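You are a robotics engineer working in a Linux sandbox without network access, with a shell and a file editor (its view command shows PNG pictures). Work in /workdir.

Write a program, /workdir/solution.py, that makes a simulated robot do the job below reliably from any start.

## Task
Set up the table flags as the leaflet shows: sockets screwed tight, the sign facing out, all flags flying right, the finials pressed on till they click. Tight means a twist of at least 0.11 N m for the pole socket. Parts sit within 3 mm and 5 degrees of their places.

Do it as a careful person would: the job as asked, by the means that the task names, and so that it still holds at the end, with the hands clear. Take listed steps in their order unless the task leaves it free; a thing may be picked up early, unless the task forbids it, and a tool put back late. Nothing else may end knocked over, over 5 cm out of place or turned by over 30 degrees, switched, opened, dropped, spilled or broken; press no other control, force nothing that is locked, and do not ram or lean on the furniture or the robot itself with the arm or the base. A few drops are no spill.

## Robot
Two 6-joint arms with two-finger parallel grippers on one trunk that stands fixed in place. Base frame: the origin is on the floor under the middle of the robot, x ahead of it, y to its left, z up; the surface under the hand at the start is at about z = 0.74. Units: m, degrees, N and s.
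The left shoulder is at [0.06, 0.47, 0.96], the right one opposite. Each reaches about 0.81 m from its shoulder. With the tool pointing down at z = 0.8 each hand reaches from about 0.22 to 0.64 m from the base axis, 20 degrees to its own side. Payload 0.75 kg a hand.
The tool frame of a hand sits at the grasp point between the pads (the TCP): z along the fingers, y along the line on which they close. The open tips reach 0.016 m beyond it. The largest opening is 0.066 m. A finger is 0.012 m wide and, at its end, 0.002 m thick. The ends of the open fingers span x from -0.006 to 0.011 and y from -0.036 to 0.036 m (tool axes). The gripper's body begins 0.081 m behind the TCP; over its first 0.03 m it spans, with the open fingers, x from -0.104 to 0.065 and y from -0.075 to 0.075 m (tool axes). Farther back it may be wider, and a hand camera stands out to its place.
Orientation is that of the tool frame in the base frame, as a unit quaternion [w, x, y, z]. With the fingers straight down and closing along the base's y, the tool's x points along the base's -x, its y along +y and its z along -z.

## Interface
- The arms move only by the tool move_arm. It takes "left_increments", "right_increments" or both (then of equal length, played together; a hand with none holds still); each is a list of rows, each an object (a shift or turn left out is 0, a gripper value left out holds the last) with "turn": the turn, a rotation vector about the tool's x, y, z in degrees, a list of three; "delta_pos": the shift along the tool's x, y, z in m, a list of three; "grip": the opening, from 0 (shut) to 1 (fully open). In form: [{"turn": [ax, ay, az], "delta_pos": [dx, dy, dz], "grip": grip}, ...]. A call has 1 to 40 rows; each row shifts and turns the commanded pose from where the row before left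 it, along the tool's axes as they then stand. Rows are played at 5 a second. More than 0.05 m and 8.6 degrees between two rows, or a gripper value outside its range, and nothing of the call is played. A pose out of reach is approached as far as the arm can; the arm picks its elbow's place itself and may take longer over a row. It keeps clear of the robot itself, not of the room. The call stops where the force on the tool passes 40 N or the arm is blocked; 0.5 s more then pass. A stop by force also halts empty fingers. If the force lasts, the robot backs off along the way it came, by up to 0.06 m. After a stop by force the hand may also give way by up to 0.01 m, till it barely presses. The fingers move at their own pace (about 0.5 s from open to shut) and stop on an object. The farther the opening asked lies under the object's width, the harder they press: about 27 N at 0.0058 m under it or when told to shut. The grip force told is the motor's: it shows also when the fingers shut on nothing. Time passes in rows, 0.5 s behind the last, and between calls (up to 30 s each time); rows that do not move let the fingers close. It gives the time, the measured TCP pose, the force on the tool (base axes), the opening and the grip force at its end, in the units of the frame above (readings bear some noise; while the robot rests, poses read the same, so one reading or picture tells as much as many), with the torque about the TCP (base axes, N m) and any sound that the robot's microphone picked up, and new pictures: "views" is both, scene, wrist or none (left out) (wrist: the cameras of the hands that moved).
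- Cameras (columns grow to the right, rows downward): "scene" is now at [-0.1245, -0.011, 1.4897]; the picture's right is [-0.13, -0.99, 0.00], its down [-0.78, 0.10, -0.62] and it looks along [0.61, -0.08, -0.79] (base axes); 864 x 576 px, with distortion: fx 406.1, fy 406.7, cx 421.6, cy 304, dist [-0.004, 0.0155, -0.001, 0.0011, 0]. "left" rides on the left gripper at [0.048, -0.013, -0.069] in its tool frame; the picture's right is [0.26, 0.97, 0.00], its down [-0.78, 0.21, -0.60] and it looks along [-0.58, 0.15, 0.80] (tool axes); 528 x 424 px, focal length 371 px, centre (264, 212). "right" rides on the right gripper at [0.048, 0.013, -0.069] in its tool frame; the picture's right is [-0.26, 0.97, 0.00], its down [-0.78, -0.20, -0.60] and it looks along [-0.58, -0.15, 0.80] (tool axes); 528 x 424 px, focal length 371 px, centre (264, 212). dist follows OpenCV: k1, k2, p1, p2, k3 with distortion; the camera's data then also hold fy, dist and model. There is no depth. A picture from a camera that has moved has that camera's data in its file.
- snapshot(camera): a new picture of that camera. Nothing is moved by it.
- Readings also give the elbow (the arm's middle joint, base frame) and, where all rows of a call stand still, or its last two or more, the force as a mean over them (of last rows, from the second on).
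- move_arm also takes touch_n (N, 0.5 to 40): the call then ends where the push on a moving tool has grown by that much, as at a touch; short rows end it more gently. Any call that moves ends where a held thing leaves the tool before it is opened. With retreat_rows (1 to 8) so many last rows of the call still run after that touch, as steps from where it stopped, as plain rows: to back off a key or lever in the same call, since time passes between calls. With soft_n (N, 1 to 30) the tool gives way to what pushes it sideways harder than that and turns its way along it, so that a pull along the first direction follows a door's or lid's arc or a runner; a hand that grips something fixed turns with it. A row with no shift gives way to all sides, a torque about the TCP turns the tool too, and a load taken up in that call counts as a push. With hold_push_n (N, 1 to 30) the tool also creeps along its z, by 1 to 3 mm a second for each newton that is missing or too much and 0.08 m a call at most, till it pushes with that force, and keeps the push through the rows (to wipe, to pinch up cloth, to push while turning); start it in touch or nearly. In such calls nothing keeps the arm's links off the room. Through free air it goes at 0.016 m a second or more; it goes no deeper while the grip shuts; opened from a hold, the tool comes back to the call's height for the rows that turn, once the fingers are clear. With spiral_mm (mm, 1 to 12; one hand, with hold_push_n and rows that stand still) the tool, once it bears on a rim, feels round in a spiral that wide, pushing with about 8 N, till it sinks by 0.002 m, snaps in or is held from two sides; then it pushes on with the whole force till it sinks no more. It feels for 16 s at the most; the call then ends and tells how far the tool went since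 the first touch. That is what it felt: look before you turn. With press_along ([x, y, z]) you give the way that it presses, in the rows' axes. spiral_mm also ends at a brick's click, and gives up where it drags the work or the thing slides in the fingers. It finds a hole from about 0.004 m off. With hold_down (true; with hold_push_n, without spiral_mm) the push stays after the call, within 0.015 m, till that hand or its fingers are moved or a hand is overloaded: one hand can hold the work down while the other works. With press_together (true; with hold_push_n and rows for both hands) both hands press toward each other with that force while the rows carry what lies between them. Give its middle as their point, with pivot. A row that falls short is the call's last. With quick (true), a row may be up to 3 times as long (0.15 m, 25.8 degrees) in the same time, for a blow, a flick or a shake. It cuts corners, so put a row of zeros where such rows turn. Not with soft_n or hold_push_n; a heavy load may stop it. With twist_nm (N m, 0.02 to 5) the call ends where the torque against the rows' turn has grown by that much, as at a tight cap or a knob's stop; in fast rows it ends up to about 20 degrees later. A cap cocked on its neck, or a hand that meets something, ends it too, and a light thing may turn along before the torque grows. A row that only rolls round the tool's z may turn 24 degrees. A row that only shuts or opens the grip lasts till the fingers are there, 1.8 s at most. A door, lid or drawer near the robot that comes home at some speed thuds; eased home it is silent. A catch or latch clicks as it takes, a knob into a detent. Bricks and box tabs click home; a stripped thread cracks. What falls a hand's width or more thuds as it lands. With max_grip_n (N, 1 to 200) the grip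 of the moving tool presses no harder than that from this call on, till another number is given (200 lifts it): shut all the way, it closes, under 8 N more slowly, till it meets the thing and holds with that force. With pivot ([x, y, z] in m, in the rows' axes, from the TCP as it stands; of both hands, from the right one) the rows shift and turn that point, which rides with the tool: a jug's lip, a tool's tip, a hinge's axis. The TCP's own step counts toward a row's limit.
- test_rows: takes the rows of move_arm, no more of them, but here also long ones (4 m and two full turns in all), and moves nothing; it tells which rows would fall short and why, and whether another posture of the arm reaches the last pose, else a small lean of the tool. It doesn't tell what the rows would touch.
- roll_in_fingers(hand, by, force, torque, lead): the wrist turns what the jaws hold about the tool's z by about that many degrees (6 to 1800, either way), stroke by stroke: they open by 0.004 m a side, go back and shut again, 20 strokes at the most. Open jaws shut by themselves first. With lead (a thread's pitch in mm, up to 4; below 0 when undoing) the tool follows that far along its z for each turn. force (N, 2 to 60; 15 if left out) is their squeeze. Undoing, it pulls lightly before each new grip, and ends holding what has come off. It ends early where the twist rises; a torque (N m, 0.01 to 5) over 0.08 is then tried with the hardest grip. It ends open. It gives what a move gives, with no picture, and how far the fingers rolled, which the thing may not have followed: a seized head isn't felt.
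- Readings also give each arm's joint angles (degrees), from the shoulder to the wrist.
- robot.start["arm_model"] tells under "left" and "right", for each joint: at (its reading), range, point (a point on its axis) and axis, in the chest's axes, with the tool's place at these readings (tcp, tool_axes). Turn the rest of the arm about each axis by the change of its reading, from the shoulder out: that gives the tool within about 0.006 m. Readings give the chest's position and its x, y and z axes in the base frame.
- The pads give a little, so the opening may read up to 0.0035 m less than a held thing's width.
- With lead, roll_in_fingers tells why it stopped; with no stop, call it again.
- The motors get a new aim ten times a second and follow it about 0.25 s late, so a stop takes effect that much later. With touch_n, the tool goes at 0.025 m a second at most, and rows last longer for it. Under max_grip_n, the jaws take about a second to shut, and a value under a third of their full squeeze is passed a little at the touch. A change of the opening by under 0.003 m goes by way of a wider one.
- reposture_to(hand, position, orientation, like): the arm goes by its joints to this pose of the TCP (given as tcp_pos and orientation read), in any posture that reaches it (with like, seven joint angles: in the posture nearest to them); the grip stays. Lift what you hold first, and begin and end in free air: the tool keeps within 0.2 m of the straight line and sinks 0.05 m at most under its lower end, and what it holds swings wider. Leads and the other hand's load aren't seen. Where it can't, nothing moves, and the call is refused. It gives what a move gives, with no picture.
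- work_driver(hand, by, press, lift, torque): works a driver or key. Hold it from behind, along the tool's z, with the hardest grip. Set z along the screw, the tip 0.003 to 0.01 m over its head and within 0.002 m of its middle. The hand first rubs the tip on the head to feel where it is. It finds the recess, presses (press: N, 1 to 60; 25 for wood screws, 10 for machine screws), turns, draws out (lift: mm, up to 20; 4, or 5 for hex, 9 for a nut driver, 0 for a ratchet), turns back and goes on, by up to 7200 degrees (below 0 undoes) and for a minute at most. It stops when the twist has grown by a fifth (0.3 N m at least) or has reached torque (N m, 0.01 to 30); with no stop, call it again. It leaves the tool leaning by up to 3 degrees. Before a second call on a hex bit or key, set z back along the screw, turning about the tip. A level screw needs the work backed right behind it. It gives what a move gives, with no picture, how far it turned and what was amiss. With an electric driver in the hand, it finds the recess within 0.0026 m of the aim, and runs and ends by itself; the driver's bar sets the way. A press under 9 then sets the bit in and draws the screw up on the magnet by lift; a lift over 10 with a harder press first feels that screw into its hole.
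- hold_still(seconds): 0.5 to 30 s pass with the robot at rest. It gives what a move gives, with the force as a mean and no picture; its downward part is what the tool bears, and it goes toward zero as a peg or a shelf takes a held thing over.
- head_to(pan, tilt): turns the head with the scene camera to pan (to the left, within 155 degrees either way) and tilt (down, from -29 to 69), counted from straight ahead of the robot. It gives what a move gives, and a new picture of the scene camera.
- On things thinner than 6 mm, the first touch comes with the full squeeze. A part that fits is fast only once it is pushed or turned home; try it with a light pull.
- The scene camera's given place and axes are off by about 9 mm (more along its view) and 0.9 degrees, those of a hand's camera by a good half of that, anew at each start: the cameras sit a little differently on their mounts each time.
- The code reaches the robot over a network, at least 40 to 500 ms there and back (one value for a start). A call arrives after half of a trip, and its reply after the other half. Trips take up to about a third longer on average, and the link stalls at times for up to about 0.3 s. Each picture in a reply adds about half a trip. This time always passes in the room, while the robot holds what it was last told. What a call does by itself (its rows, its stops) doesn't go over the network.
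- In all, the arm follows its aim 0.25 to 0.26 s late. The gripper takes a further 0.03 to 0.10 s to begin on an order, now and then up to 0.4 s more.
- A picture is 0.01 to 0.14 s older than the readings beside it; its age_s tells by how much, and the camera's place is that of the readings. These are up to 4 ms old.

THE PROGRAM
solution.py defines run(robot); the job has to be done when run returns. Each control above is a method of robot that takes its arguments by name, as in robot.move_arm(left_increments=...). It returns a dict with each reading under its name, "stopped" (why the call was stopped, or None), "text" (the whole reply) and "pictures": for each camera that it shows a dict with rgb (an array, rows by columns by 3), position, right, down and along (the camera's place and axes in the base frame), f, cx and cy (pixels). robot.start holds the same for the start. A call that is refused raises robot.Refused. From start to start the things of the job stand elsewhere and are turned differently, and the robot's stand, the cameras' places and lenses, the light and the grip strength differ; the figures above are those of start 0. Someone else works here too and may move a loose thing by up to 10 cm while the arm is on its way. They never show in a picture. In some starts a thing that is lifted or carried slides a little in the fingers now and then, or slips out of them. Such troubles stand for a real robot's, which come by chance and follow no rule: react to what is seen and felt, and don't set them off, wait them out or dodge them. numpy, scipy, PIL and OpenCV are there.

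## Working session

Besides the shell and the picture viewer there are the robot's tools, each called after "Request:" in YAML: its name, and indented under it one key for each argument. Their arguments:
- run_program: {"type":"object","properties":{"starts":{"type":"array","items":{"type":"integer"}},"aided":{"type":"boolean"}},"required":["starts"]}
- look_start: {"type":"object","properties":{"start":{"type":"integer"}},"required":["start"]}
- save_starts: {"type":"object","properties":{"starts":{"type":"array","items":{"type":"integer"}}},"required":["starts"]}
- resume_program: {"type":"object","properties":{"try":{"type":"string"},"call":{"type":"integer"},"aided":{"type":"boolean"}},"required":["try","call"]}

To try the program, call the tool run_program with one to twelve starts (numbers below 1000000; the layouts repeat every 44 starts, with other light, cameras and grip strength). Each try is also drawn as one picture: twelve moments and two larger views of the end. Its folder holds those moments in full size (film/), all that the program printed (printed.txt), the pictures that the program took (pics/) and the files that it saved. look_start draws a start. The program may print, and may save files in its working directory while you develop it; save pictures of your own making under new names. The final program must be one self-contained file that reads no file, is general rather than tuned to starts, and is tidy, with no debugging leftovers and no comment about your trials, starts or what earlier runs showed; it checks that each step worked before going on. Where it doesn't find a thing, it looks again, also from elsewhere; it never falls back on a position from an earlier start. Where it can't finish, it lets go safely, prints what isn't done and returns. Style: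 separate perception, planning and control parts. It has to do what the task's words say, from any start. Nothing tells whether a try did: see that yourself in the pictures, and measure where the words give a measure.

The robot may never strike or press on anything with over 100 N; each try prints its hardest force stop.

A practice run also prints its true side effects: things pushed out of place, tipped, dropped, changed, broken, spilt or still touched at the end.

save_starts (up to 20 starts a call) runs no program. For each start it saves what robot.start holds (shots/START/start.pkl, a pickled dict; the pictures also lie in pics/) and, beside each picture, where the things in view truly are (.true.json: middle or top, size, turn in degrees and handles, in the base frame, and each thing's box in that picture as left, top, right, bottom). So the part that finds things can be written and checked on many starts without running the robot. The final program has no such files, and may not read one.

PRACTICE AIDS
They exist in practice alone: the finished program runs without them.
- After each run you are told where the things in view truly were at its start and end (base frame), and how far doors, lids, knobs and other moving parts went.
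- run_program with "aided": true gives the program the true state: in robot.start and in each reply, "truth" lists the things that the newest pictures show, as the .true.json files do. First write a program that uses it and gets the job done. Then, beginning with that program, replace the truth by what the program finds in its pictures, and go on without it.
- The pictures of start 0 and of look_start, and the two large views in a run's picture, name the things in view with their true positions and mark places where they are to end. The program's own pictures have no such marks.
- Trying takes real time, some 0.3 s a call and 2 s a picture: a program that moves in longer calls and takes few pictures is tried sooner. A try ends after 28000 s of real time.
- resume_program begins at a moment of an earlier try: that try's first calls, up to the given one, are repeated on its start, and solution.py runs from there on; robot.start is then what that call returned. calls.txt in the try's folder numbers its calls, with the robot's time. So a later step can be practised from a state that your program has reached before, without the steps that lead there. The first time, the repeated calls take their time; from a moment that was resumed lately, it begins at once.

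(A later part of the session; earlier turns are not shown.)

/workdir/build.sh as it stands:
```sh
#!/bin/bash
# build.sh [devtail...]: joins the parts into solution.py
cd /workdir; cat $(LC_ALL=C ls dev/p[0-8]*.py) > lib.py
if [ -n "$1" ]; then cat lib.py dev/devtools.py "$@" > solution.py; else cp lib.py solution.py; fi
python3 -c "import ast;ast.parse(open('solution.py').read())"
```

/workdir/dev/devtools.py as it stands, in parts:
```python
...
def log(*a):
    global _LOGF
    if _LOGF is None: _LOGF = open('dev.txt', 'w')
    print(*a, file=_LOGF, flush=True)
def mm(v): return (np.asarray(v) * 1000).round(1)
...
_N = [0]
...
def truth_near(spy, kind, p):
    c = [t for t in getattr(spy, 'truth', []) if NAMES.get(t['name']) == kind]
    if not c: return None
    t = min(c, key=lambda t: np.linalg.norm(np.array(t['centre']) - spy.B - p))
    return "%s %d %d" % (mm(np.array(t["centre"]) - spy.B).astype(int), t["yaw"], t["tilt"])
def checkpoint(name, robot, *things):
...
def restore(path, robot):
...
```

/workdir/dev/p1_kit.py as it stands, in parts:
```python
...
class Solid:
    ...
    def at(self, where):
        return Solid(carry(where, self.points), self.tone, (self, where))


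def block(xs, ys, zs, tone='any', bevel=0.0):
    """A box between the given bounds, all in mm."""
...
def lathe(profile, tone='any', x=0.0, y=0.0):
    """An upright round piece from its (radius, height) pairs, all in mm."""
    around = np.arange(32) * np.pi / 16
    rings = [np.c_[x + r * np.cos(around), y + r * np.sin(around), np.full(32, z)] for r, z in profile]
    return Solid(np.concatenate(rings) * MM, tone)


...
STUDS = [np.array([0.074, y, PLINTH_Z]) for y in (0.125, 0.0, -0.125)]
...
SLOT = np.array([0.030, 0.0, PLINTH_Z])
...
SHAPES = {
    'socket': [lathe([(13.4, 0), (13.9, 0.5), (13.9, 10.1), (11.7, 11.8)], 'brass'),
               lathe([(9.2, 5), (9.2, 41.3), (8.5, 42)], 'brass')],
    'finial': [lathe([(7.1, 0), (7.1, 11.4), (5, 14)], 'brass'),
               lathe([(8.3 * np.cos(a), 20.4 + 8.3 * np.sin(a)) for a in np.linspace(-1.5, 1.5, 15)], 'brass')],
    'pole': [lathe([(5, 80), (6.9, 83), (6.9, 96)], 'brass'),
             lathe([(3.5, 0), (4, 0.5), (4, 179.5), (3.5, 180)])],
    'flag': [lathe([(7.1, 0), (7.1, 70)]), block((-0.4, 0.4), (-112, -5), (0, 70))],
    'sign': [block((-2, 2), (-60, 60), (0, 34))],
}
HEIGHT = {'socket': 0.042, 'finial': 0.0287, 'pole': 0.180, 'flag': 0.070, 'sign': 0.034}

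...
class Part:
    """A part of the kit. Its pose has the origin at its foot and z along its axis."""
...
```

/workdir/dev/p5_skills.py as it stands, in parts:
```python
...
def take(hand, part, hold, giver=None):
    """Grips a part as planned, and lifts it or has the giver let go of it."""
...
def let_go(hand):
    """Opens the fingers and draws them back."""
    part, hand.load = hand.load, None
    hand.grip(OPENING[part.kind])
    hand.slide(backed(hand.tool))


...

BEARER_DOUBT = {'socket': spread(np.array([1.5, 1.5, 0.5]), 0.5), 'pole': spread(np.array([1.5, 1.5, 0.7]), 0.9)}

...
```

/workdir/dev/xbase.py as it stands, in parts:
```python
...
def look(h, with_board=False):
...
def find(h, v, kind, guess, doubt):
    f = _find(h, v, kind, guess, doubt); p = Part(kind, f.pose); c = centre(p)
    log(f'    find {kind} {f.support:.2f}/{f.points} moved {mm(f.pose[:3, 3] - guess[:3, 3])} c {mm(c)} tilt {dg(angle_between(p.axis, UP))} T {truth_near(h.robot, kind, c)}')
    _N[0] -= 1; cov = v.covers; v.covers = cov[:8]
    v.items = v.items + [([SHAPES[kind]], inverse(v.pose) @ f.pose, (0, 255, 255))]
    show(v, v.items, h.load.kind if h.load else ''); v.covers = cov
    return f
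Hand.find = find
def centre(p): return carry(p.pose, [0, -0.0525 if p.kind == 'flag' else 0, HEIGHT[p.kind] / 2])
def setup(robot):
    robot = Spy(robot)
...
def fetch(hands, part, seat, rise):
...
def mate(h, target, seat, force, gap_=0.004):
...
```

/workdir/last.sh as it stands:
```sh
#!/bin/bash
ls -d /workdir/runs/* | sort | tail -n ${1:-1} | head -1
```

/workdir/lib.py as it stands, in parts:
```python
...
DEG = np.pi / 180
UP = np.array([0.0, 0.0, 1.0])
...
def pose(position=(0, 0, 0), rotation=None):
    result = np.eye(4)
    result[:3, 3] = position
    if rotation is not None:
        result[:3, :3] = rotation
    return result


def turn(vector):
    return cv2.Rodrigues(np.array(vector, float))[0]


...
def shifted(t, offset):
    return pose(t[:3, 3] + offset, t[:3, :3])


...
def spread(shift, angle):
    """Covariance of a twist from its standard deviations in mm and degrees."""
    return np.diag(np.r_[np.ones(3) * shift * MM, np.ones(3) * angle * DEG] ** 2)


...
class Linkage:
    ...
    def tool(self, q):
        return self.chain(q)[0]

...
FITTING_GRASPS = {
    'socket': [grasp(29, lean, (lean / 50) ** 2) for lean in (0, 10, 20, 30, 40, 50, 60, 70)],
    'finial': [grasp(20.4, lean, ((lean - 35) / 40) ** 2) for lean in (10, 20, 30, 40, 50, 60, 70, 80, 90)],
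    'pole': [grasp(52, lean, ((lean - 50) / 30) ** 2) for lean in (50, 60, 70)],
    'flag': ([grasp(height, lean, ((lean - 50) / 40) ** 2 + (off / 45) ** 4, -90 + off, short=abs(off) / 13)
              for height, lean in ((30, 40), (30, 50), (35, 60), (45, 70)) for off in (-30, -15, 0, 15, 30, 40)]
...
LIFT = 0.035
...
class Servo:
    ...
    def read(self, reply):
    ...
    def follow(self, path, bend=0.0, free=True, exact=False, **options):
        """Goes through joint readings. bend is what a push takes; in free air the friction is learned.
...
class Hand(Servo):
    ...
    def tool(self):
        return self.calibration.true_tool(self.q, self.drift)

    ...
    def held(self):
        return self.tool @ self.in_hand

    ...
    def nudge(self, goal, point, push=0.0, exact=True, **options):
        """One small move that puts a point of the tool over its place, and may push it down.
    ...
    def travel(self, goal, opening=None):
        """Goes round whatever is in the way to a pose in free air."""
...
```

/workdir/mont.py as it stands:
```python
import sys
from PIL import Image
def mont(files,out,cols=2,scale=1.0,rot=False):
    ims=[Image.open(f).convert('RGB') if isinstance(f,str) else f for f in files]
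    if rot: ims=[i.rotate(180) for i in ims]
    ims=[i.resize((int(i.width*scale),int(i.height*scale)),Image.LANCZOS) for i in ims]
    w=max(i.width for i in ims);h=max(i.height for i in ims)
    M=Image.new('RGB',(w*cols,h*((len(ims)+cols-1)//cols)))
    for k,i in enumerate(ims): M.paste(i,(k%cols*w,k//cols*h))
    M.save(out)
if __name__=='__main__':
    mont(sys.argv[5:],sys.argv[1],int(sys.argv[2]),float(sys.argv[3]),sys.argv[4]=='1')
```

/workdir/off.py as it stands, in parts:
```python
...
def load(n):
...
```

```bash
cd /workdir; cat $(./last.sh)/dev.txt | cut -c1-200
```

```text
plan flag 4.292805232748656 right [-188.  -10.  860.]
r look 1 c538 sup 0.61/160 inn [ 0.2 -0.8  0.6] 0.4
    find flag 0.90/187 moved [-3.3 -6.6  1.1] c [  95.9 -324.   785.1] tilt 0.2 T [ 100 -318  784] -90 0
r look 2 c540 sup 0.60/163 inn [0.8 0.9 1.2] 0.2
    find flag 0.95/223 moved [ 0.2 -0.9  0.4] c [  96.  -324.9  785.5] tilt 0.2 T [ 100 -318  784] -90 0
    opening 0.7
r look 3 c548 sup 0.00/0 inn [-0.2 -0.1 -0.5] 0.1 held 0.99/98 pad [ -0.1 -81.   56.6] c [  93.9 -325.   818.7] tilt 1.3 T [  98 -317  818] -90 1
r look 4 c551 sup 1.00/18 inn [0.2 0.4 0.3] 0.0 held 0.98/98 pad [ -0.1 -80.8  56.6] c [-171.3  -59.5  894.5] tilt 0.3 T [-171  -59  895] -69 1
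  taker 2.073254061617757 11
l look 5 c554 sup 0.58/405 inn [ 1.5 -0.2  1.9] 0.4
    find flag 0.93/166 moved [-2.   0.6  0. ] c [-173.3  -60.   893.1] tilt 1.4 T [-172  -59  895] -69 1
l look 6 c556 sup 0.57/408 inn [-0.4  0.4  0.3] 0.2
    find flag 0.93/183 moved [-0.3  0.4  0.2] c [-173.6  -59.6  893.4] tilt 1.3 T [-172  -59  895] -69 1
    opening 12.7
l look 7 c561 sup 0.64/368 inn [ 0.  -0.2  0.3] 0.1 held 0.92/162 pad [-2.1  2.6 28.9] c [-173.4  -60.1  893.5] tilt 1.2 T [-172  -60  895] -69 1
CHECKPOINT held_orange call 562
l look 8 c565 sup 0.00/0 inn [-0.8 -0.5 -0.3] 0.1 held 0.96/157 pad [-2.1  2.6 28.9] c [  77.5  -51.4 1012.3] tilt 0.6 T [  79  -51 1012] -89 0
    find pole 0.91/41 moved [ 0.6  1.7 -0.5] c [ 74.1   2.  875.5] tilt 0.4 T [ 73   4 876] -166 0
    holder step (array([-0. ,  1.9, -0.7]), array([-0. , -0.1, -0. ]))
    settled 3 [-0.3 -0.2  7.6]
l look 9 c570 sup 0.00/0 inn [-0.1 -0.1 -0.1] 0.1 held 0.96/155 pad [-2.1  2.6 29. ] c [  73.8  -50.8 1008.1] tilt 0.3 T [  75  -50 1007] -89 0
    find pole 0.95/55 moved [ 1.2  2.1 -0.5] c [ 74.5   2.1 875.5] tilt 0.4 T [ 73   4 876] -166 0
    holder step (array([0. , 0.2, 0.2]), array([ 0. , -0.1,  0. ]))
r look 10 c571 sup 0.59/8 inn [-1.6 -0.   0.3] 0.4
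    find pole 0.81/118 moved [0.9 1.  0.6] c [ 74.5   1.4 876.6] tilt 0.4 T [ 73   4 876] -166 0
    find flag 0.93/188 moved [-1.  -3.9  0.5] c [  72.2  -54.8 1009.9] tilt 0.4 T [  75  -50 1008] -89 0
    watcher step (array([-1.3,  1.7,  0.7]), array([ 0.1, -0.3,  0. ])) sd [0.4 0.4 0.4]
    settled 6 [-0.6 -0.   4.2]
r look 11 c578 sup 0.63/8 inn [-0.7 -0.   0.4] 0.1
    find pole 0.82/111 moved [1.2 0.9 0.9] c [ 74.7   1.3 876.8] tilt 0.4 T [ 73   4 876] -166 0
    find flag 0.92/198 moved [-2.6 -2.2  0.9] c [  70.4  -52.9 1006.9] tilt 0.4 T [  73  -48 1005] -90 0
    watcher step (array([0.3, 0.2, 0.1]), array([ 0.1, -0.1,  0. ])) sd [0.5 0.5 0.5]
    settled 1 [-0.1 -0.5  5.2]
r look 12 c580 sup 0.51/8 inn [-0.1  0.1  0. ] 0.0
    find pole 0.80/115 moved [1.3 1.  0.7] c [ 74.8   1.4 876.7] tilt 0.4 T [ 73   4 876] -166 0
    find flag 0.92/198 moved [-2.3 -2.2  1.1] c [  70.8  -53.3 1008. ] tilt 0.9 T [  73  -49 1006] -90 0
    watcher step (array([ 0.2,  0.4, -0.1]), array([ 0.1, -0.1,  0. ])) sd [0.6 0.5 0.5]
    settled 6 [ 0.4 -0.3  3.4]
r look 13 c587 sup 0.59/8 inn [0.3 0.1 0.4] 0.1
    find pole 0.82/111 moved [0.7 0.5 0.5] c [ 74.3   0.9 876.5] tilt 0.4 T [ 73   4 876] -166 0
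    find flag 0.94/197 moved [-1.9 -1.6  0.9] c [  71.4  -53.  1005.8] tilt 0.9 T [  74  -48 1004] -90 1
    watcher step (array([ 0.3,  0.2, -0. ]), array([0., 0., 0.])) sd [0.6 0.6 0.6]
      sink 0.0 [0.3 0.3 0.3] [ 6.2 -6.9  3.3]
      sink 0 [ 0.1  1.  -4.7] [ 7.3 -6.8  2.2]
      sink 0 [-0.4 -0.  -8.8] [ 4.6 -5.3  1.6]
      sink 0 [  0.9   1.8 -37.9] [-10.2  10.3  -0.1]
      sink 0 [  0.4   0.8 -64.5] [ 2.2 -1.8  3. ]
      sink 0 [  1.4   0.1 -82.2] [ 2.4 -2.8  2. ]
      sink 0 [  1.5  -1.2 -82.4] [10.5 -8.9  3.2]
      sink 1.5 [  1.1  -1.5 -82.5] [  9.1 -10.2   3.3]
      sink 3.0 [  1.4  -0.1 -82.7] [-0.6  1.4  4.9]
    depth 82.7
r look 14 c598 sup 0.63/8 inn [-0.1  0.4  0.7] 0.1
    find flag 0.89/139 moved [-0.8 -4.5  1.5] c [ 73.4 -52.8 920.3] tilt 0.7 T [ 75 -48 918] -89 0
l look 15 c600 sup 0.00/0 inn [-0.1  0.4  0.1] 0.0 held 0.95/157 pad [-2.1  2.5 28.9] c [ 74.6 -49.6 919.1] tilt 0.1 T [ 75 -49 918] -90 0
r look 16 c603 sup 0.53/8 inn [0.  0.1 0.3] 0.0
    find flag 0.85/151 moved [-0.4 -4.  -0.7] c [ 74.4 -54.6 916.9] tilt 1.9 T [ 75 -52 916] -88 3
l look 17 c604 sup 0.00/0 inn [ 0.1  0.2 -0.2] 0.0
    find flag 0.94/168 moved [-1.5 -0.8 -0.5] c [ 74.2 -52.1 916. ] tilt 2.9 T [ 75 -52 916] -88 3
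CHECKPOINT flag_orange call 607
plan flag 2.986232309186435 right [-188.  -10.  860.]
r look 18 c610 sup 0.70/67 inn [0.1 0.8 1.3] 0.3
    find flag 0.84/209 moved [-3.  -3.1  0.3] c [ -53.9 -320.5  784.3] tilt 0.6 T [ -50 -318  784] -90 0
r look 19 c612 sup 0.86/42 inn [0.  0.6 1. ] 0.1
    find flag 0.90/249 moved [-0.6 -0.1 -0.1] c [ -54.3 -320.7  784.1] tilt 0.0 T [ -50 -318  784] -90 0
    opening 0.6
r look 20 c616 sup 0.00/0 inn [-0.  -0.1 -0.3] 0.0 held 0.99/100 pad [ -0.2 -80.1  57.2] c [ -55.5 -321.6  818.3] tilt 1.2 T [ -51 -318  818] -90 1
r look 21 c618 sup 1.00/9 inn [-0.  -0.  -0.3] 0.1 held 0.97/100 pad [ -0.1 -80.1  57.3] c [-205.1  -59.3  893.2] tilt 0.1 T [-203  -61  893] -109 0
  taker 0.8941030459165801 20
l look 22 c620 sup 0.00/0 inn [-0.1  0.6  0.2] 0.2
    find flag 0.87/171 moved [ 5.5  6.2 -1.7] c [-200.5  -54.6  888.8] tilt 2.9 T [-203  -60  895] -109 1
l look 23 c622 sup 0.00/0 inn [-0.   0.2  0. ] 0.1
    find flag 0.87/181 moved [ 0.4  0.7 -0.1] c [-200.1  -54.   888.5] tilt 3.0 T [-203  -60  895] -109 1
    opening 12.8
l look 24 c628 sup 0.00/0 inn [ 0.2  0.  -0.1] 0.3 held 0.77/178 pad [ 0.3  1.6 45.8] c [-201.4  -55.2  886.4] tilt 3.9 T [-203  -59  896] -109 1
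CHECKPOINT held_teal call 629
l look 25 c631 sup 0.00/0 inn [-0.2  0.2  0. ] 0.1 held 0.86/173 pad [-0.   3.6 42.2] c [  77.3   73.2 1017.2] tilt 0.8 T [  77   73 1019] -89 3
    find pole 0.00/0 moved [0. 0. 0.] c [ 74. 125. 876.] tilt 0.0 T [ 71 129 876] -112 0
    holder step None
    settled 3 [-0.  -0.1  7.6]
l look 26 c636 sup 0.00/0 inn [-0.  -0.   0.1] 0.0 held 0.75/171 pad [ 0.   3.3 42.5] c [  73.9   72.6 1008.9] tilt 0.8 T [  74   72 1010] -89 2
    find pole 0.00/0 moved [0. 0. 0.] c [ 74. 125. 876.] tilt 0.0 T [ 71 129 876] -112 0
    holder step None
r look 27 c637 sup 0.00/0 inn [-1.5  1.   0.5] 0.4
    find pole 0.95/118 moved [0.  1.3 0.9] c [ 73.9 126.4 876.9] tilt 0.1 T [ 71 129 876] -112 0
    find flag 0.94/145 moved [-1.5 -6.   1.1] c [  71.7   68.7 1011.9] tilt 2.1 T [  74   72 1010] -89 2
    watcher step (array([ 0.1,  5.6, -1. ]), array([0.9, 0.2, 0. ])) sd [1.7 0.4 0.4]
    settled 1 [-0.5 -0.2  2.7]
r look 28 c639 sup 0.00/0 inn [-0.1  0.1  0.1] 0.0
    find pole 0.94/111 moved [0.2 1.2 0.8] c [ 74.2 126.3 876.8] tilt 0.1 T [ 71 129 876] -112 0
    find flag 0.94/149 moved [-2.  -0.5  0.2] c [  71.7   73.4 1004.9] tilt 0.2 T [  74   77 1003] -89 0
    watcher step (array([0.6, 0.2, 0. ]), array([0.1, 0. , 0. ])) sd [1.5 0.4 0.5]
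    settled 1 [0.  0.5 2.6]
r look 29 c641 sup 0.00/0 inn [-0.2  0.1  0. ] 0.0
    find pole 0.95/111 moved [0.3 1.3 0.8] c [ 74.3 126.3 876.8] tilt 0.1 T [ 71 129 876] -112 0
    find flag 0.95/150 moved [-1.6 -0.5  0.5] c [  73.    73.9 1004.8] tilt 0.2 T [  75   77 1003] -89 0
    watcher step (array([ 0.3,  0.2, -0.1]), array([ 0.1, -0. ,  0. ])) sd [1.4 0.4 0.6]
      sink 0.0 [-0.1  0.9 -4.3] [-3.2  0.9  2.3]
      sink 0 [ -0.3   0.4 -10.4] [ 2.6 -0.8  2.4]
      sink 0 [ -1.5   1.6 -37.8] [-2.5  1.2  2.1]
      sink 0 [ -0.9   1.5 -62.2] [ 0.5 -0.6  3.2]
      sink 0 [ -1.    1.5 -82.2] [ 2.4 -0.7  4.5]
      sink 0 [ -0.2   0.7 -82.4] [-6.8  3.1  4.9]
      sink 1.5 [ -0.2   1.  -82.5] [-3.4  1.9  8.3]
      sink 3.0 [ -1.    0.9 -82.3] [ 3.7 -1.7 10.4]
    depth 82.3
r look 30 c651 sup 0.00/0 inn [0.1 0.5 0.6] 0.0
    find flag 0.89/174 moved [-1.6 -4.7  2. ] c [ 72.3  74.2 919.4] tilt 0.5 T [ 73  77 918] -89 0
l look 31 c653 sup 0.00/0 inn [ 0.4  0.3 -0.1] 0.4 held 0.93/170 pad [ 0.   3.7 42.3] c [ 73.9  78.4 917.6] tilt 0.2 T [ 73  78 920] -89 2
r look 32 c656 sup 0.00/0 inn [-0.   0.   0.2] 0.0
    find flag 0.91/183 moved [-1.9 -6.   2. ] c [ 72.8  71.1 917.6] tilt 2.4 T [ 73  74 916] -88 2
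l look 33 c657 sup 0.00/0 inn [-0.  -0.5 -0.2] 0.1
    find flag 0.66/143 moved [-0.9 -1.  -0.9] c [ 72.9  76.4 915.1] tilt 2.0 T [ 73  74 916] -88 2
CHECKPOINT flag_teal call 659
```

```bash
cd /workdir && R=$(./last.sh); python3 mont.py v/a.png 3 0.55 0 $R/dbg/00{2,3,6,7,9}*.jpg $R/dbg/013*.jpg $R/dbg/016*.jpg $R/dbg/023*.jpg $R/dbg/026*.jpg
```

```text
(no output)
```

View /workdir/v/a.png

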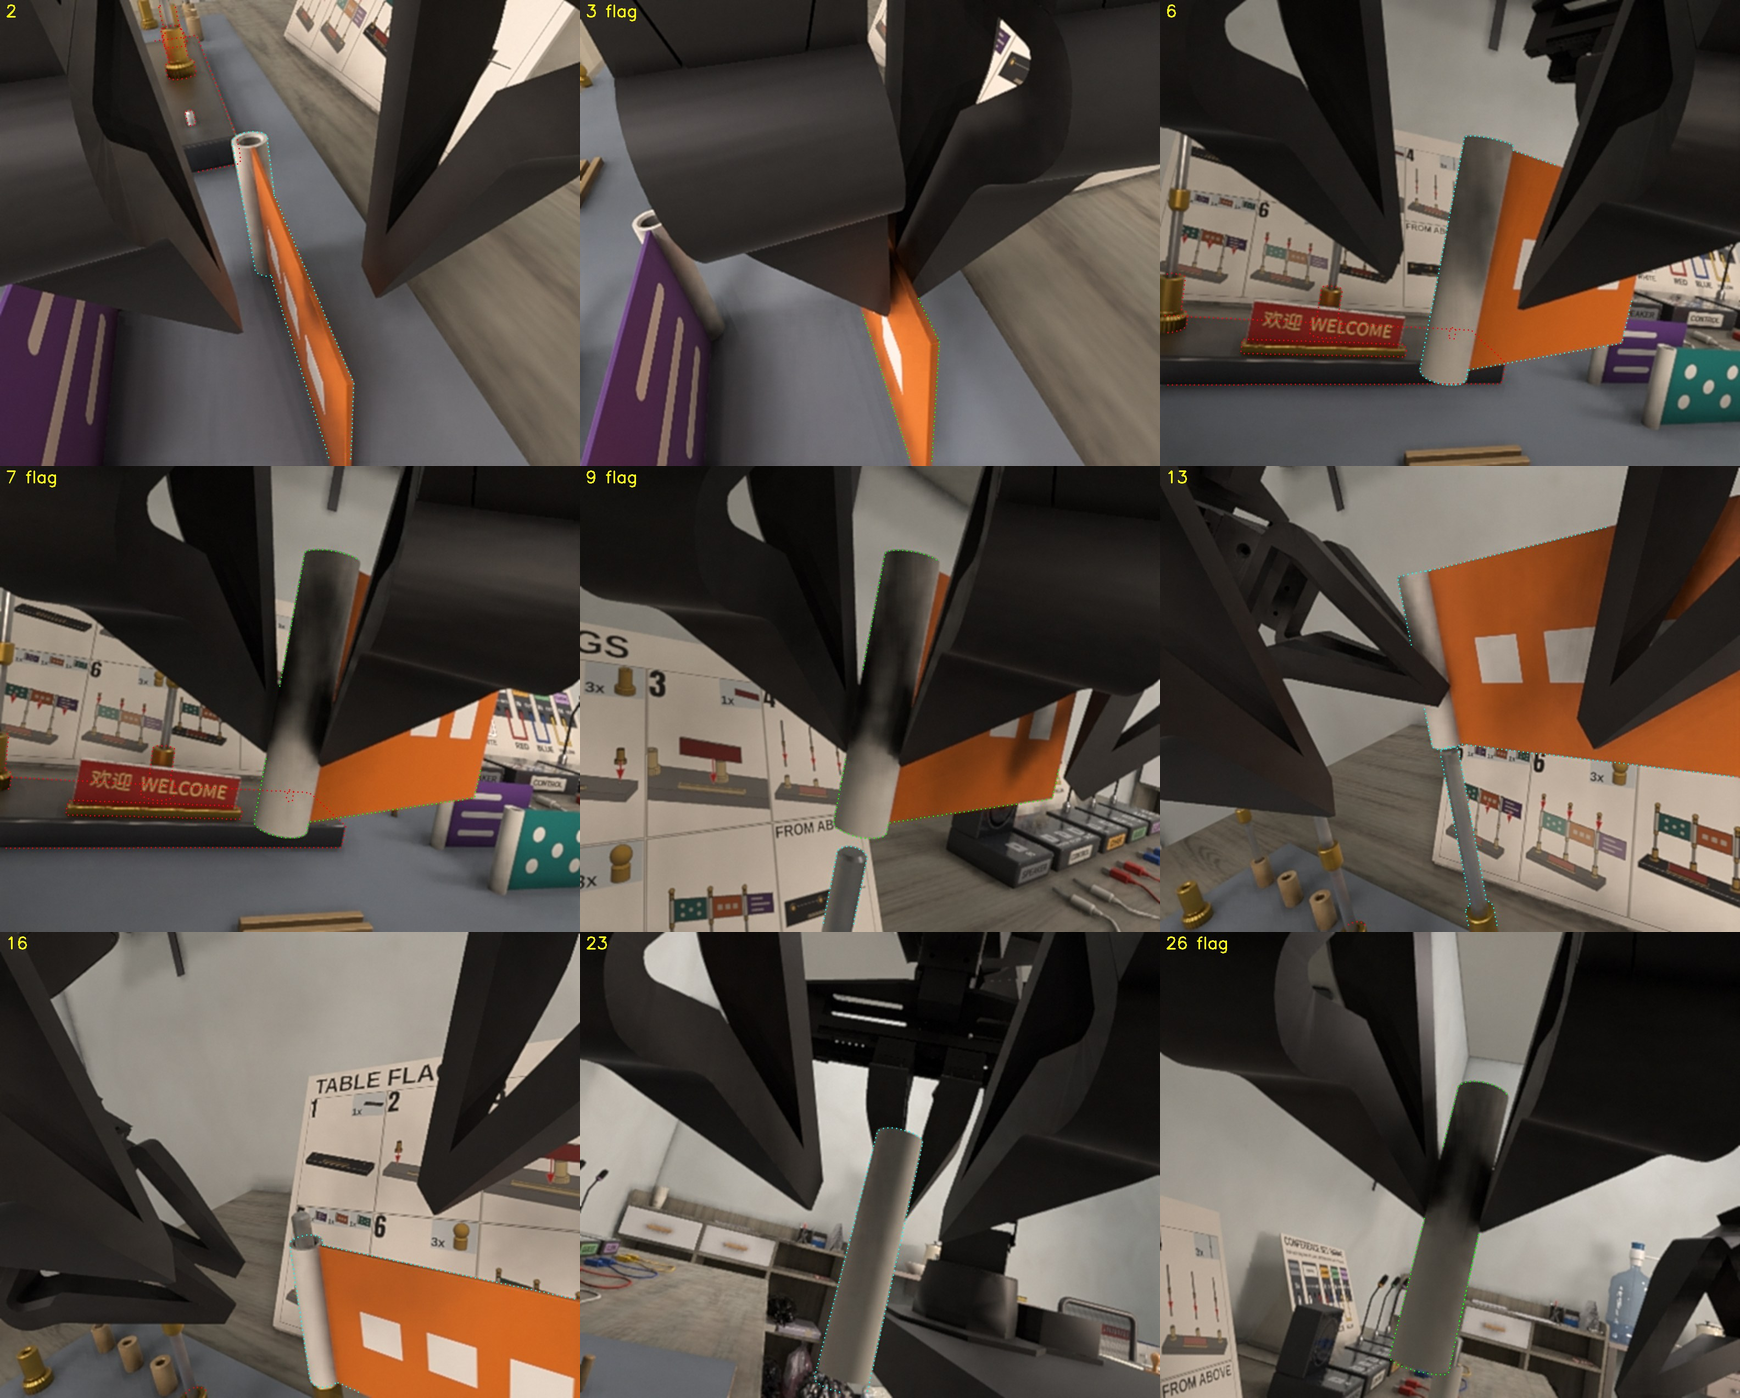

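```bash
cd /workdir && python3 - <<'EOF'
s=open('dev/p1_kit.py').read()
s=s.replace("lathe([(5, 80), (6.9, 83), (6.9, 96)], 'brass')","lathe([(5, 80.5), (6.9, 83.5), (6.9, 97.2)], 'brass')")
s=s.replace("block((-0.4, 0.4), (-112, -5), (0, 70))","block((-1, 1), (-112, -5), (0, 70))").replace("lathe([(7.1, 0), (7.1, 70)])","lathe([(7, 0), (7, 70)])")
s=s.replace("HEIGHT = {'socket': 0.042, 'finial': 0.0287, 'pole': 0.180, 'flag': 0.070, 'sign': 0.034}","""COLLAR = 0.0972
SHAPES['mast'] = SHAPES['flag'] + [solid.at(pose(-COLLAR * UP)) for solid in SHAPES['pole']]
HEIGHT = {'socket': 0.042, 'finial': 0.0287, 'pole': 0.180, 'flag': 0.070, 'sign': 0.034, 'mast': 0.180 - COLLAR}""")
open('dev/p1_kit.py','w').write(s)
s=open('dev/p5_skills.py').read()
s=s.replace("'pole': spread(np.array([1.5, 1.5, 0.7]), 0.9)}","'pole': spread(np.array([1.5, 1.5, 0.7]), 0.9),\n                'mast': spread(np.array([2, 2, 0.7]), np.array([1, 1, 2.5]))}")
open('dev/p5_skills.py','w').write(s)
s=open('dev/xbase.py').read()
s=s.replace("    _N[0] -= 1; cov = v.covers;","    if SAVE: pickle.dump(dict(rgb=v.rgb, focal=v.focal, centre=v.centre, pose=v.pose, covers=[c.points for c in v.covers], kind=kind, fit=f.pose), open(f'dbg/{_N[0]:03d}_{kind}.pkl', 'wb'))\n    _N[0] -= 1; cov = v.covers;")
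s="SAVE = True\n"+s.replace("-0.0525 if p.kind == 'flag' else 0","-0.0525 if p.kind in ('flag', 'mast') else 0").replace("HEIGHT[p.kind] / 2])\ndef setup","HEIGHT[p.kind.replace('mast', 'flag')] / 2])\ndef setup").replace("T {truth_near(h.robot, kind, c)}')\n    if SAVE","T {truth_near(h.robot, kind.replace(\"mast\", \"flag\"), c)}')\n    if SAVE")
open('dev/xbase.py','w').write(s)
EOF
cat > dev/x9.py <<'EOF'
def press(h, mouth, forces):
    foot = h.in_hand[:3, 3]; level = h.tool
    for f in forces:
        goal = shifted(level, (h.tool[2, 3] - level[2, 3] - 0.001) * UP)
        h.nudge(goal, foot, f, free=False, views='wrist')
        log('      press', f, mm(h.held[:3, 3] - mouth[:3, 3]), h.force, truth_near(h.robot, h.load.kind, h.load.foot))
        if 'click' in h.reply['text']: break
    h.follow([h.q], free=False)
def run(robot):
    robot, parts, L, R = restore('024_start6/ck_flag_teal.pkl', robot)
    for S, colour in ((STUDS[1], 'orange'), (STUDS[0], 'teal')):
        flag = [p for p in parts if p.colour == colour][0]
        mast = Part('mast', pose(S + 0.015 * UP) @ pose(rotation=turn([2 * DEG, 0, 0])) @ pose(COLLAR * UP))
        fin = min([p for p in parts if p.kind == 'finial' and not p.fitted], key=lambda p: p.foot[1])
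        seat = pose(mast.top - 0.010 * UP)
        h = fetch([L, R], fin, seat, 0.022)
        checkpoint('fin_' + colour, robot, parts, L, R)
        d, aim = mate(h, mast, seat, 3)
        press(h, aim.pose, [5, 7, 9, 12, 15, 18, 22, 26])
        h.look()
        let_go(h); w = h.other; v = w.look(); w.find(v, 'finial', fin.pose, spread(3, 2)); w.find(v, 'mast', mast.pose, spread(2, 2))
        fin.fitted = True
        w.travel(w.home); h.travel(h.home)
        checkpoint('finial_' + colour, robot, parts, L, R)
    sign = [p for p in parts if p.kind == 'sign'][0]
    h = R; g = FITTING_GRASPS['sign'][7]
    global LIFT; LIFT = 0.0
    take(h, sign, g)
    press(h, pose(SLOT), [2, 4, 7, 10, 14, 18]); h.look(); let_go(h); h.find(h.look(), 'sign', sign.pose, spread(2, 2))
EOF
./build.sh dev/xbase.py dev/x9.py
```

```text
(no output)
```

Request:
resume_program:
  try: "024_start6"
  call: 659
  aided: true

```text
start 6: the program crashed; ended at 1073 s after 94 calls; force stops 0; side effects: none; picture: runs/025_start6/film.png
truly, at the start (base frame, m): flag pole middle [0.588, 0.18, 0.839], turned -90.0 degrees; teal flag middle [0.438, -0.367, 0.784], turned -90.0 degrees; flag pole middle [0.588, 0.242, 0.839], turned -90.0 degrees; orange flag middle [0.588, -0.368, 0.784], turned -90.0 degrees; flag pole middle [0.588, 0.304, 0.839], turned -90.0 degrees; purple flag middle [0.513, -0.368, 0.784], turned -90.0 degrees; welcome sign middle [0.403, -0.13, 0.766], turned -90.0 degrees; pole socket middle [0.461, 0.188, 0.77], turned 39.0 degrees; ball finial middle [0.33, 0.169, 0.763], turned 132.0 degrees; pole socket middle [0.503, 0.263, 0.77], turned 42.0 degrees; ball finial middle [0.443, 0.232, 0.763], turned -23.0 degrees; pole socket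 middle [0.519, 0.317, 0.77], turned -113.0 degrees; ball finial middle [0.434, 0.29, 0.763], turned 32.0 degrees; flag board middle [0.488, -0.05, 0.759], turned -90.0 degrees; flag plinth middle [0.548, -0.05, 0.765], turned -90.0 degrees
truly, at the end (base frame, m): flag pole middle [0.559, 0.077, 0.876], turned -114.0 degrees; teal flag middle [0.56, 0.024, 0.916], turned -88.0 degrees; flag pole middle [0.56, -0.048, 0.876], turned -169.0 degrees; orange flag middle [0.538, -0.097, 0.916], turned -115.0 degrees; flag pole middle [0.588, 0.304, 0.839], turned -90.0 degrees; purple flag middle [0.513, -0.368, 0.784], turned -90.0 degrees; welcome sign middle [0.517, -0.046, 0.791], turned -89.0 degrees; pole socket middle [0.559, 0.079, 0.792], turned 51.0 degrees; ball finial middle [0.559, -0.051, 0.973], turned 138.0 degrees; pole socket middle [0.561, -0.046, 0.792], turned -76.0 degrees; ball finial middle [0.559, 0.075, 0.973], turned -113.0 degrees; pole socket middle [0.519, 0.317, 0.77], turned -113.0 degrees; ball finial middle [0.434, 0.29, 0.763], turned 32.0 degrees
Traceback (most recent call last):
  File "solution.py", line 1423, in run
    take(h, sign, g)
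    ~~~~^^^^^^^^^^^^
  File "solution.py", line 1120, in take
    raise Setback(f'the {hand.side} hand cannot reach the {part.kind}')
<run_path>.Setback: the right hand cannot reach the sign
```

```bash
cd /workdir; cat $(./last.sh)/dev.txt | cut -c1-200
```

```text
plan finial 0.32211698049057785 right False
r look 1 c662 sup 0.00/0 inn [-0.4  0.1  0.3] 0.2
    find finial 0.96/76 moved [ 1.1 -1.   0.5] c [-156.8  218.   763.8] tilt 0.1 T [-158  219  763] 132 0
r look 2 c664 sup 0.00/0 inn [-0.4  0.1  0. ] 0.0
    find finial 0.93/93 moved [-0.4  0.1  0.1] c [-157.3  218.2  763.9] tilt 0.2 T [-158  219  763] 132 0
    opening 15.2
r look 3 c669 sup 0.00/0 inn [ 0.1 -0.1 -0.2] 0.1 held 0.81/78 pad [-0.2 -0.3 20.5] c [-158.4  216.9  795.2] tilt 1.4 T [-159  217  795] 132 1
CHECKPOINT fin_orange call 669
r look 4 c672 sup 0.00/0 inn [-0.3  0.3 -0.4] 0.1 held 0.81/83 pad [ 0.1 -0.  20.4] c [ 75.6  -8.6 989.8] tilt 0.4 T [ 79  -3 988] 142 1
    find mast 0.82/72 moved [-1.   1.  -0.1] c [ 76.1 -55.7 916.6] tilt 1.6 T [ 75 -52 916] -89 3
    holder step (array([-1.6,  1.7, -0. ]), array([-0.2, -0.3,  0. ]))
    settled 1 [ 0.5 -0.1  8.1]
r look 5 c675 sup 0.00/0 inn [ 0.  -0.  -0.1] 0.0 held 0.83/84 pad [ 0.3  0.1 20.3] c [ 72.8  -5.2 988.4] tilt 1.7 T [ 76   0 987] 141 2
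    find mast 0.81/72 moved [-0.7  1.2  0.1] c [ 72.8 -55.8 916.4] tilt 2.0 T [ 75 -52 916] -89 3
    holder step (array([ 0.2, -0.4,  0. ]), array([ 0., -0., -0.]))
l look 6 c676 sup 0.00/0 inn [-1.5 -0.8  0. ] 0.2
    find mast 0.89/173 moved [1.7 3.7 0.2] c [ 75.7 -53.9 915.7] tilt 2.9 T [ 75 -52 916] -89 3
    find finial 0.69/40 moved [ 0.8  2.6 -1.5] c [ 76.8  -1.9 987.1] tilt 2.3 T [ 76   0 987] 141 2
    watcher step (array([-1.5, -2.2,  1.5]), array([ 0.3, -0.4,  0.1])) sd [0.5 0.3 0.3]
    settled 3 [-0.  -0.2  4. ]
l look 7 c680 sup 0.00/0 inn [-0.4 -0.3  0.1] 0.1
    find mast 0.84/169 moved [1.3 2.3 0.3] c [ 76.2 -55.4 915.5] tilt 3.1 T [ 75 -52 916] -89 3
    find finial 0.73/40 moved [ 0.7  1.8 -0.2] c [ 75.9  -4.8 984.2] tilt 2.7 T [ 74  -2 984] 141 1
    watcher step (array([-0.6, -1.4,  0.2]), array([ 0.1, -0. , -0. ])) sd [0.7 0.3 0.3]
    settled 1 [-0.5  0.1  2.1]
l look 8 c682 sup 0.00/0 inn [-0.2 -0.1  0.1] 0.0
    find mast 0.83/170 moved [1.1 2.3 0.4] c [ 76.1 -55.4 915.6] tilt 3.1 T [ 75 -52 916] -89 3
    find finial 0.77/40 moved [-0.3  0.   0.4] c [ 74.2  -6.1 983.1] tilt 2.5 T [ 72  -3 983] 142 1
    watcher step (array([ 0. ,  0.1, -0.3]), array([ 0.1, -0.1,  0. ])) sd [0.8 0.4 0.3]
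      sink 0.0 [-0.5  0.2 -0.4] [9.1 6.1 3.5]
      sink 0.0 [-0.9  1.  -5.1] [0.3 1.  3.2]
   [call 685 t=980.6] heard: snap
      sink 0 [ 0.5  1.3 -7. ] [-3.1 -1.6  3.6]
      sink 0 [ 0.4  1.3 -7. ] [-3.  -1.6  2.4]
      sink 1.5 [ 1.   2.1 -7.4] [5.3 4.4 9.8]
      sink 3.0 [ 0.3  1.3 -7.3] [-2.  -0.5  7.2]
    depth 7.3
l look 9 c690 sup 0.00/0 inn [-0.2 -0.3  0.5] 0.0
    find finial 0.71/41 moved [ 1.8  3.9 -1.5] c [ 71.7  -4.  973.1] tilt 2.3 T [ 72  -3 973] 142 2
      press 5 [-2.2  0.7 -7.1] [-2.3 -0.5  0.4] [ 70  -2 973] 142 2
      press 7 [-1.9  0.7 -7.2] [8.4 7.6 9.8] [ 70  -2 973] 142 2
      press 9 [-1.8  0.5 -7.4] [-3.1 -0.3  9.7] [ 70  -2 972] 142 2
      press 12 [-2.1  0.1 -7.5] [12.6 11.2 13.5] [ 70  -2 972] 142 3
      press 15 [-2.4 -0.1 -7.8] [-4.5  1.2 16. ] [ 69  -2 972] 142 3
      press 18 [-2.3 -0.4 -8.1] [-1.9  1.7 19.9] [ 69  -2 972] 142 3
      press 22 [ -4.4  -4.3 -16.7] [-1.   2.4 25.1] [ 69  -2 972] 143 2
      press 26 [ -5.2 -15.1 -32.2] [ 2.4  2.3 27.8] [ 75  -1 972] 137 2
r look 10 c700 sup 0.73/82 inn [ 0.1  0.2 -0.2] 0.1 held 0.39/48 pad [ 1.  -1.8 21.1] c [ 61.8 -20.7 948.7] tilt 2.8 T [ 74  -2 973] 137 2
l look 11 c703 sup 0.00/0 inn [ 0.1 -0.4  0.5] 0.1
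    find finial 0.17/62 moved [ 2.3  7.6 -1.7] c [ 64.1 -13.1 946.9] tilt 2.8 T [ 73  -1 973] 137 2
    find mast 0.67/163 moved [ 3.   4.1 -0.4] c [ 80.3 -55.7 910.7] tilt 7.9 T [ 50 -46 916] -117 2
CHECKPOINT finial_orange call 705
plan finial 0.49201460643711814 left False
l look 12 c708 sup 0.00/0 inn [ 0.1 -0.2  0.4] 0.2
    find finial 0.96/75 moved [ 0.2 -2.2 -0.5] c [-44.8 279.8 762.8] tilt 0.1 T [-45 282 763] -23 0
l look 13 c710 sup 0.00/0 inn [-0.1 -0.2  0.1] 0.1
    find finial 0.96/87 moved [ 0.   0.2 -0.1] c [-44.8 280.1 762.7] tilt 0.1 T [-45 282 763] -23 0
    opening 15.2
l look 14 c715 sup 0.00/0 inn [-0.4 -0.1 -0.4] 0.1 held 0.86/80 pad [-0.2 -0.3 19.9] c [-45.4 279.5 797.7] tilt 0.2 T [-46 281 799] -23 1
CHECKPOINT fin_teal call 715
l look 15 c718 sup 0.74/22 inn [-0.6  0.2  0.5] 0.1 held 0.82/88 pad [ 0.8  0.5 19.6] c [ 74.  121.1 993.4] tilt 0.4 T [ 74 121 993] -113 1
    find mast 0.93/140 moved [-0.1  4.3 -1.3] c [ 75.3  72.3 915. ] tilt 2.0 T [ 73  74 916] -88 2
    holder step (array([-0.7,  4.1, -1.6]), array([ 0.1, -0.2, -0. ]))
    settled 6 [-0.1  0.   8.4]
l look 16 c726 sup 0.75/52 inn [ 0.2 -0.5 -0.3] 0.3 held 0.83/88 pad [ 0.8  0.5 19.6] c [ 72.6 122.2 987.2] tilt 1.3 T [ 73 122 986] -113 2
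    find mast 0.93/157 moved [-1.3  3.6 -0.4] c [ 74.   71.7 916.2] tilt 1.7 T [ 73  74 916] -88 2
    holder step (array([-0.8, -0.3,  0.8]), array([-0.1,  0. ,  0. ]))
r look 17 c727 sup 0.00/0 inn [-2.2  1.3  0.4] 0.7
    find mast 0.85/178 moved [-0.8  3.5  0.9] c [ 74.   71.4 917.2] tilt 2.0 T [ 73  74 916] -88 2
    find finial 0.77/41 moved [ 0.5 -3.  -1.5] c [ 74.  118.7 987.3] tilt 1.9 T [ 73 122 986] -113 2
    watcher step (array([-1.3,  2. ,  1.7]), array([-0.2, -0.3,  0.1])) sd [0.4 0.4 0.3]
    settled 1 [0.4 0.1 3.2]
r look 18 c729 sup 0.00/0 inn [-0.  -0.1  0. ] 0.0
    find mast 0.83/173 moved [-0.7  3.5  0.9] c [ 74.1  71.4 917.2] tilt 2.0 T [ 73  74 916] -88 2
    find finial 0.81/40 moved [-1.  -1.   0.4] c [ 72.8 120.7 984.8] tilt 2.2 T [ 72 124 983] -113 3
    watcher step (array([0.1, 0.1, 0. ]), array([-0., -0.,  0.])) sd [0.5 0.5 0.4]
      sink 0.0 [-0.4  0.   1.6] [ 3.9 -2.   1.9]
      sink 0.0 [-0.1 -0.7 -0.4] [ 2.8 -1.1  1.2]
      sink 0.0 [ 0.9 -0.8 -1.4] [ 9.1 -5.4  4.7]
   [call 733 t=1046.0] heard: snap
      sink 1.5 [-0.1  1.2 -7.5] [ 3.6 -1.6  2.7]
      sink 0.0 [ 0.9 -0.5 -7.5] [ 9.6 -5.1  6. ]
      sink 1.5 [ 0.9 -0.2 -7.5] [ 8.3 -5.2  6. ]
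      sink 3.0 [ 0.7  0.4 -7.5] [-6.   3.6  5.5]
    depth 7.5
r look 19 c738 sup 0.00/0 inn [-0.1 -0.2  0.4] 0.1
    find finial 0.85/39 moved [ 1.3 -3.9  0.8] c [ 72.9 120.5 974.5] tilt 2.0 T [ 72 124 973] -113 1
      press 5 [-0.6  1.4 -7.3] [-1.8  0.   4.3] [ 71 125 973] -114 1
      press 7 [ 0.9  2.8 -7.7] [-4.1  3.4  9.2] [ 72 126 972] -113 1
      press 9 [-0.2  4.8 -7.6] [-1.7  1.6  8.6] [ 71 128 973] -113 0
      press 12 [ 0.7  6.  -7.9] [ 0.2 -0.7 15.7] [ 72 129 972] -113 0
      press 15 [ 0.8  6.  -8.3] [ 8.4 -5.1 23.3] [ 72 129 972] -114 0
      press 18 [ -2.7   7.4 -12.4] [-5.1  2.4 19.4] [ 68 130 972] -114 2
      press 22 [ -3.4   6.9 -12.5] [ 4.2 -4.3 30.1] [ 67 130 972] -115 2
      press 26 [ -3.8   9.6 -18.8] [ 5.5 -6.2 31.9] [ 67 131 972] -114 2
l look 20 c748 sup 0.72/137 inn [-0.4  0.6 -0.4] 0.4 held 0.30/74 pad [ 0.8  0.5 19.6] c [ 67.3 131.7 963.4] tilt 6.3 T [ 67 130 973] -114 2
r look 21 c751 sup 0.00/0 inn [ 0.3 -0.1  0.7] 0.0
    find finial 0.65/58 moved [ 6.2 -7.6 10.5] c [ 73.4 124.2 973.9] tilt 5.9 T [ 71 125 973] -113 1
    find mast 0.79/182 moved [-1.4  3.1  1.5] c [ 72.8  70.9 917.6] tilt 2.3 T [ 72  74 916] -88 2
CHECKPOINT finial_teal call 753
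```

```bash
cd /workdir
python3 - <<'EOF'
from PIL import Image
import glob
from mont import mont
ims=[Image.open('runs/020_start6/dbg/007_sign.jpg'),Image.open('runs/020_start6/dbg/009_.jpg')]
for n in ('runs/016_start6/dbg',):
    f=sorted(glob.glob(n+'/*.jpg')); print(len(f)); ims+= [Image.open(f[3]),Image.open(f[-1])]
mont(ims,'v/a.png',2,0.8)
EOF
```

```text
22
```

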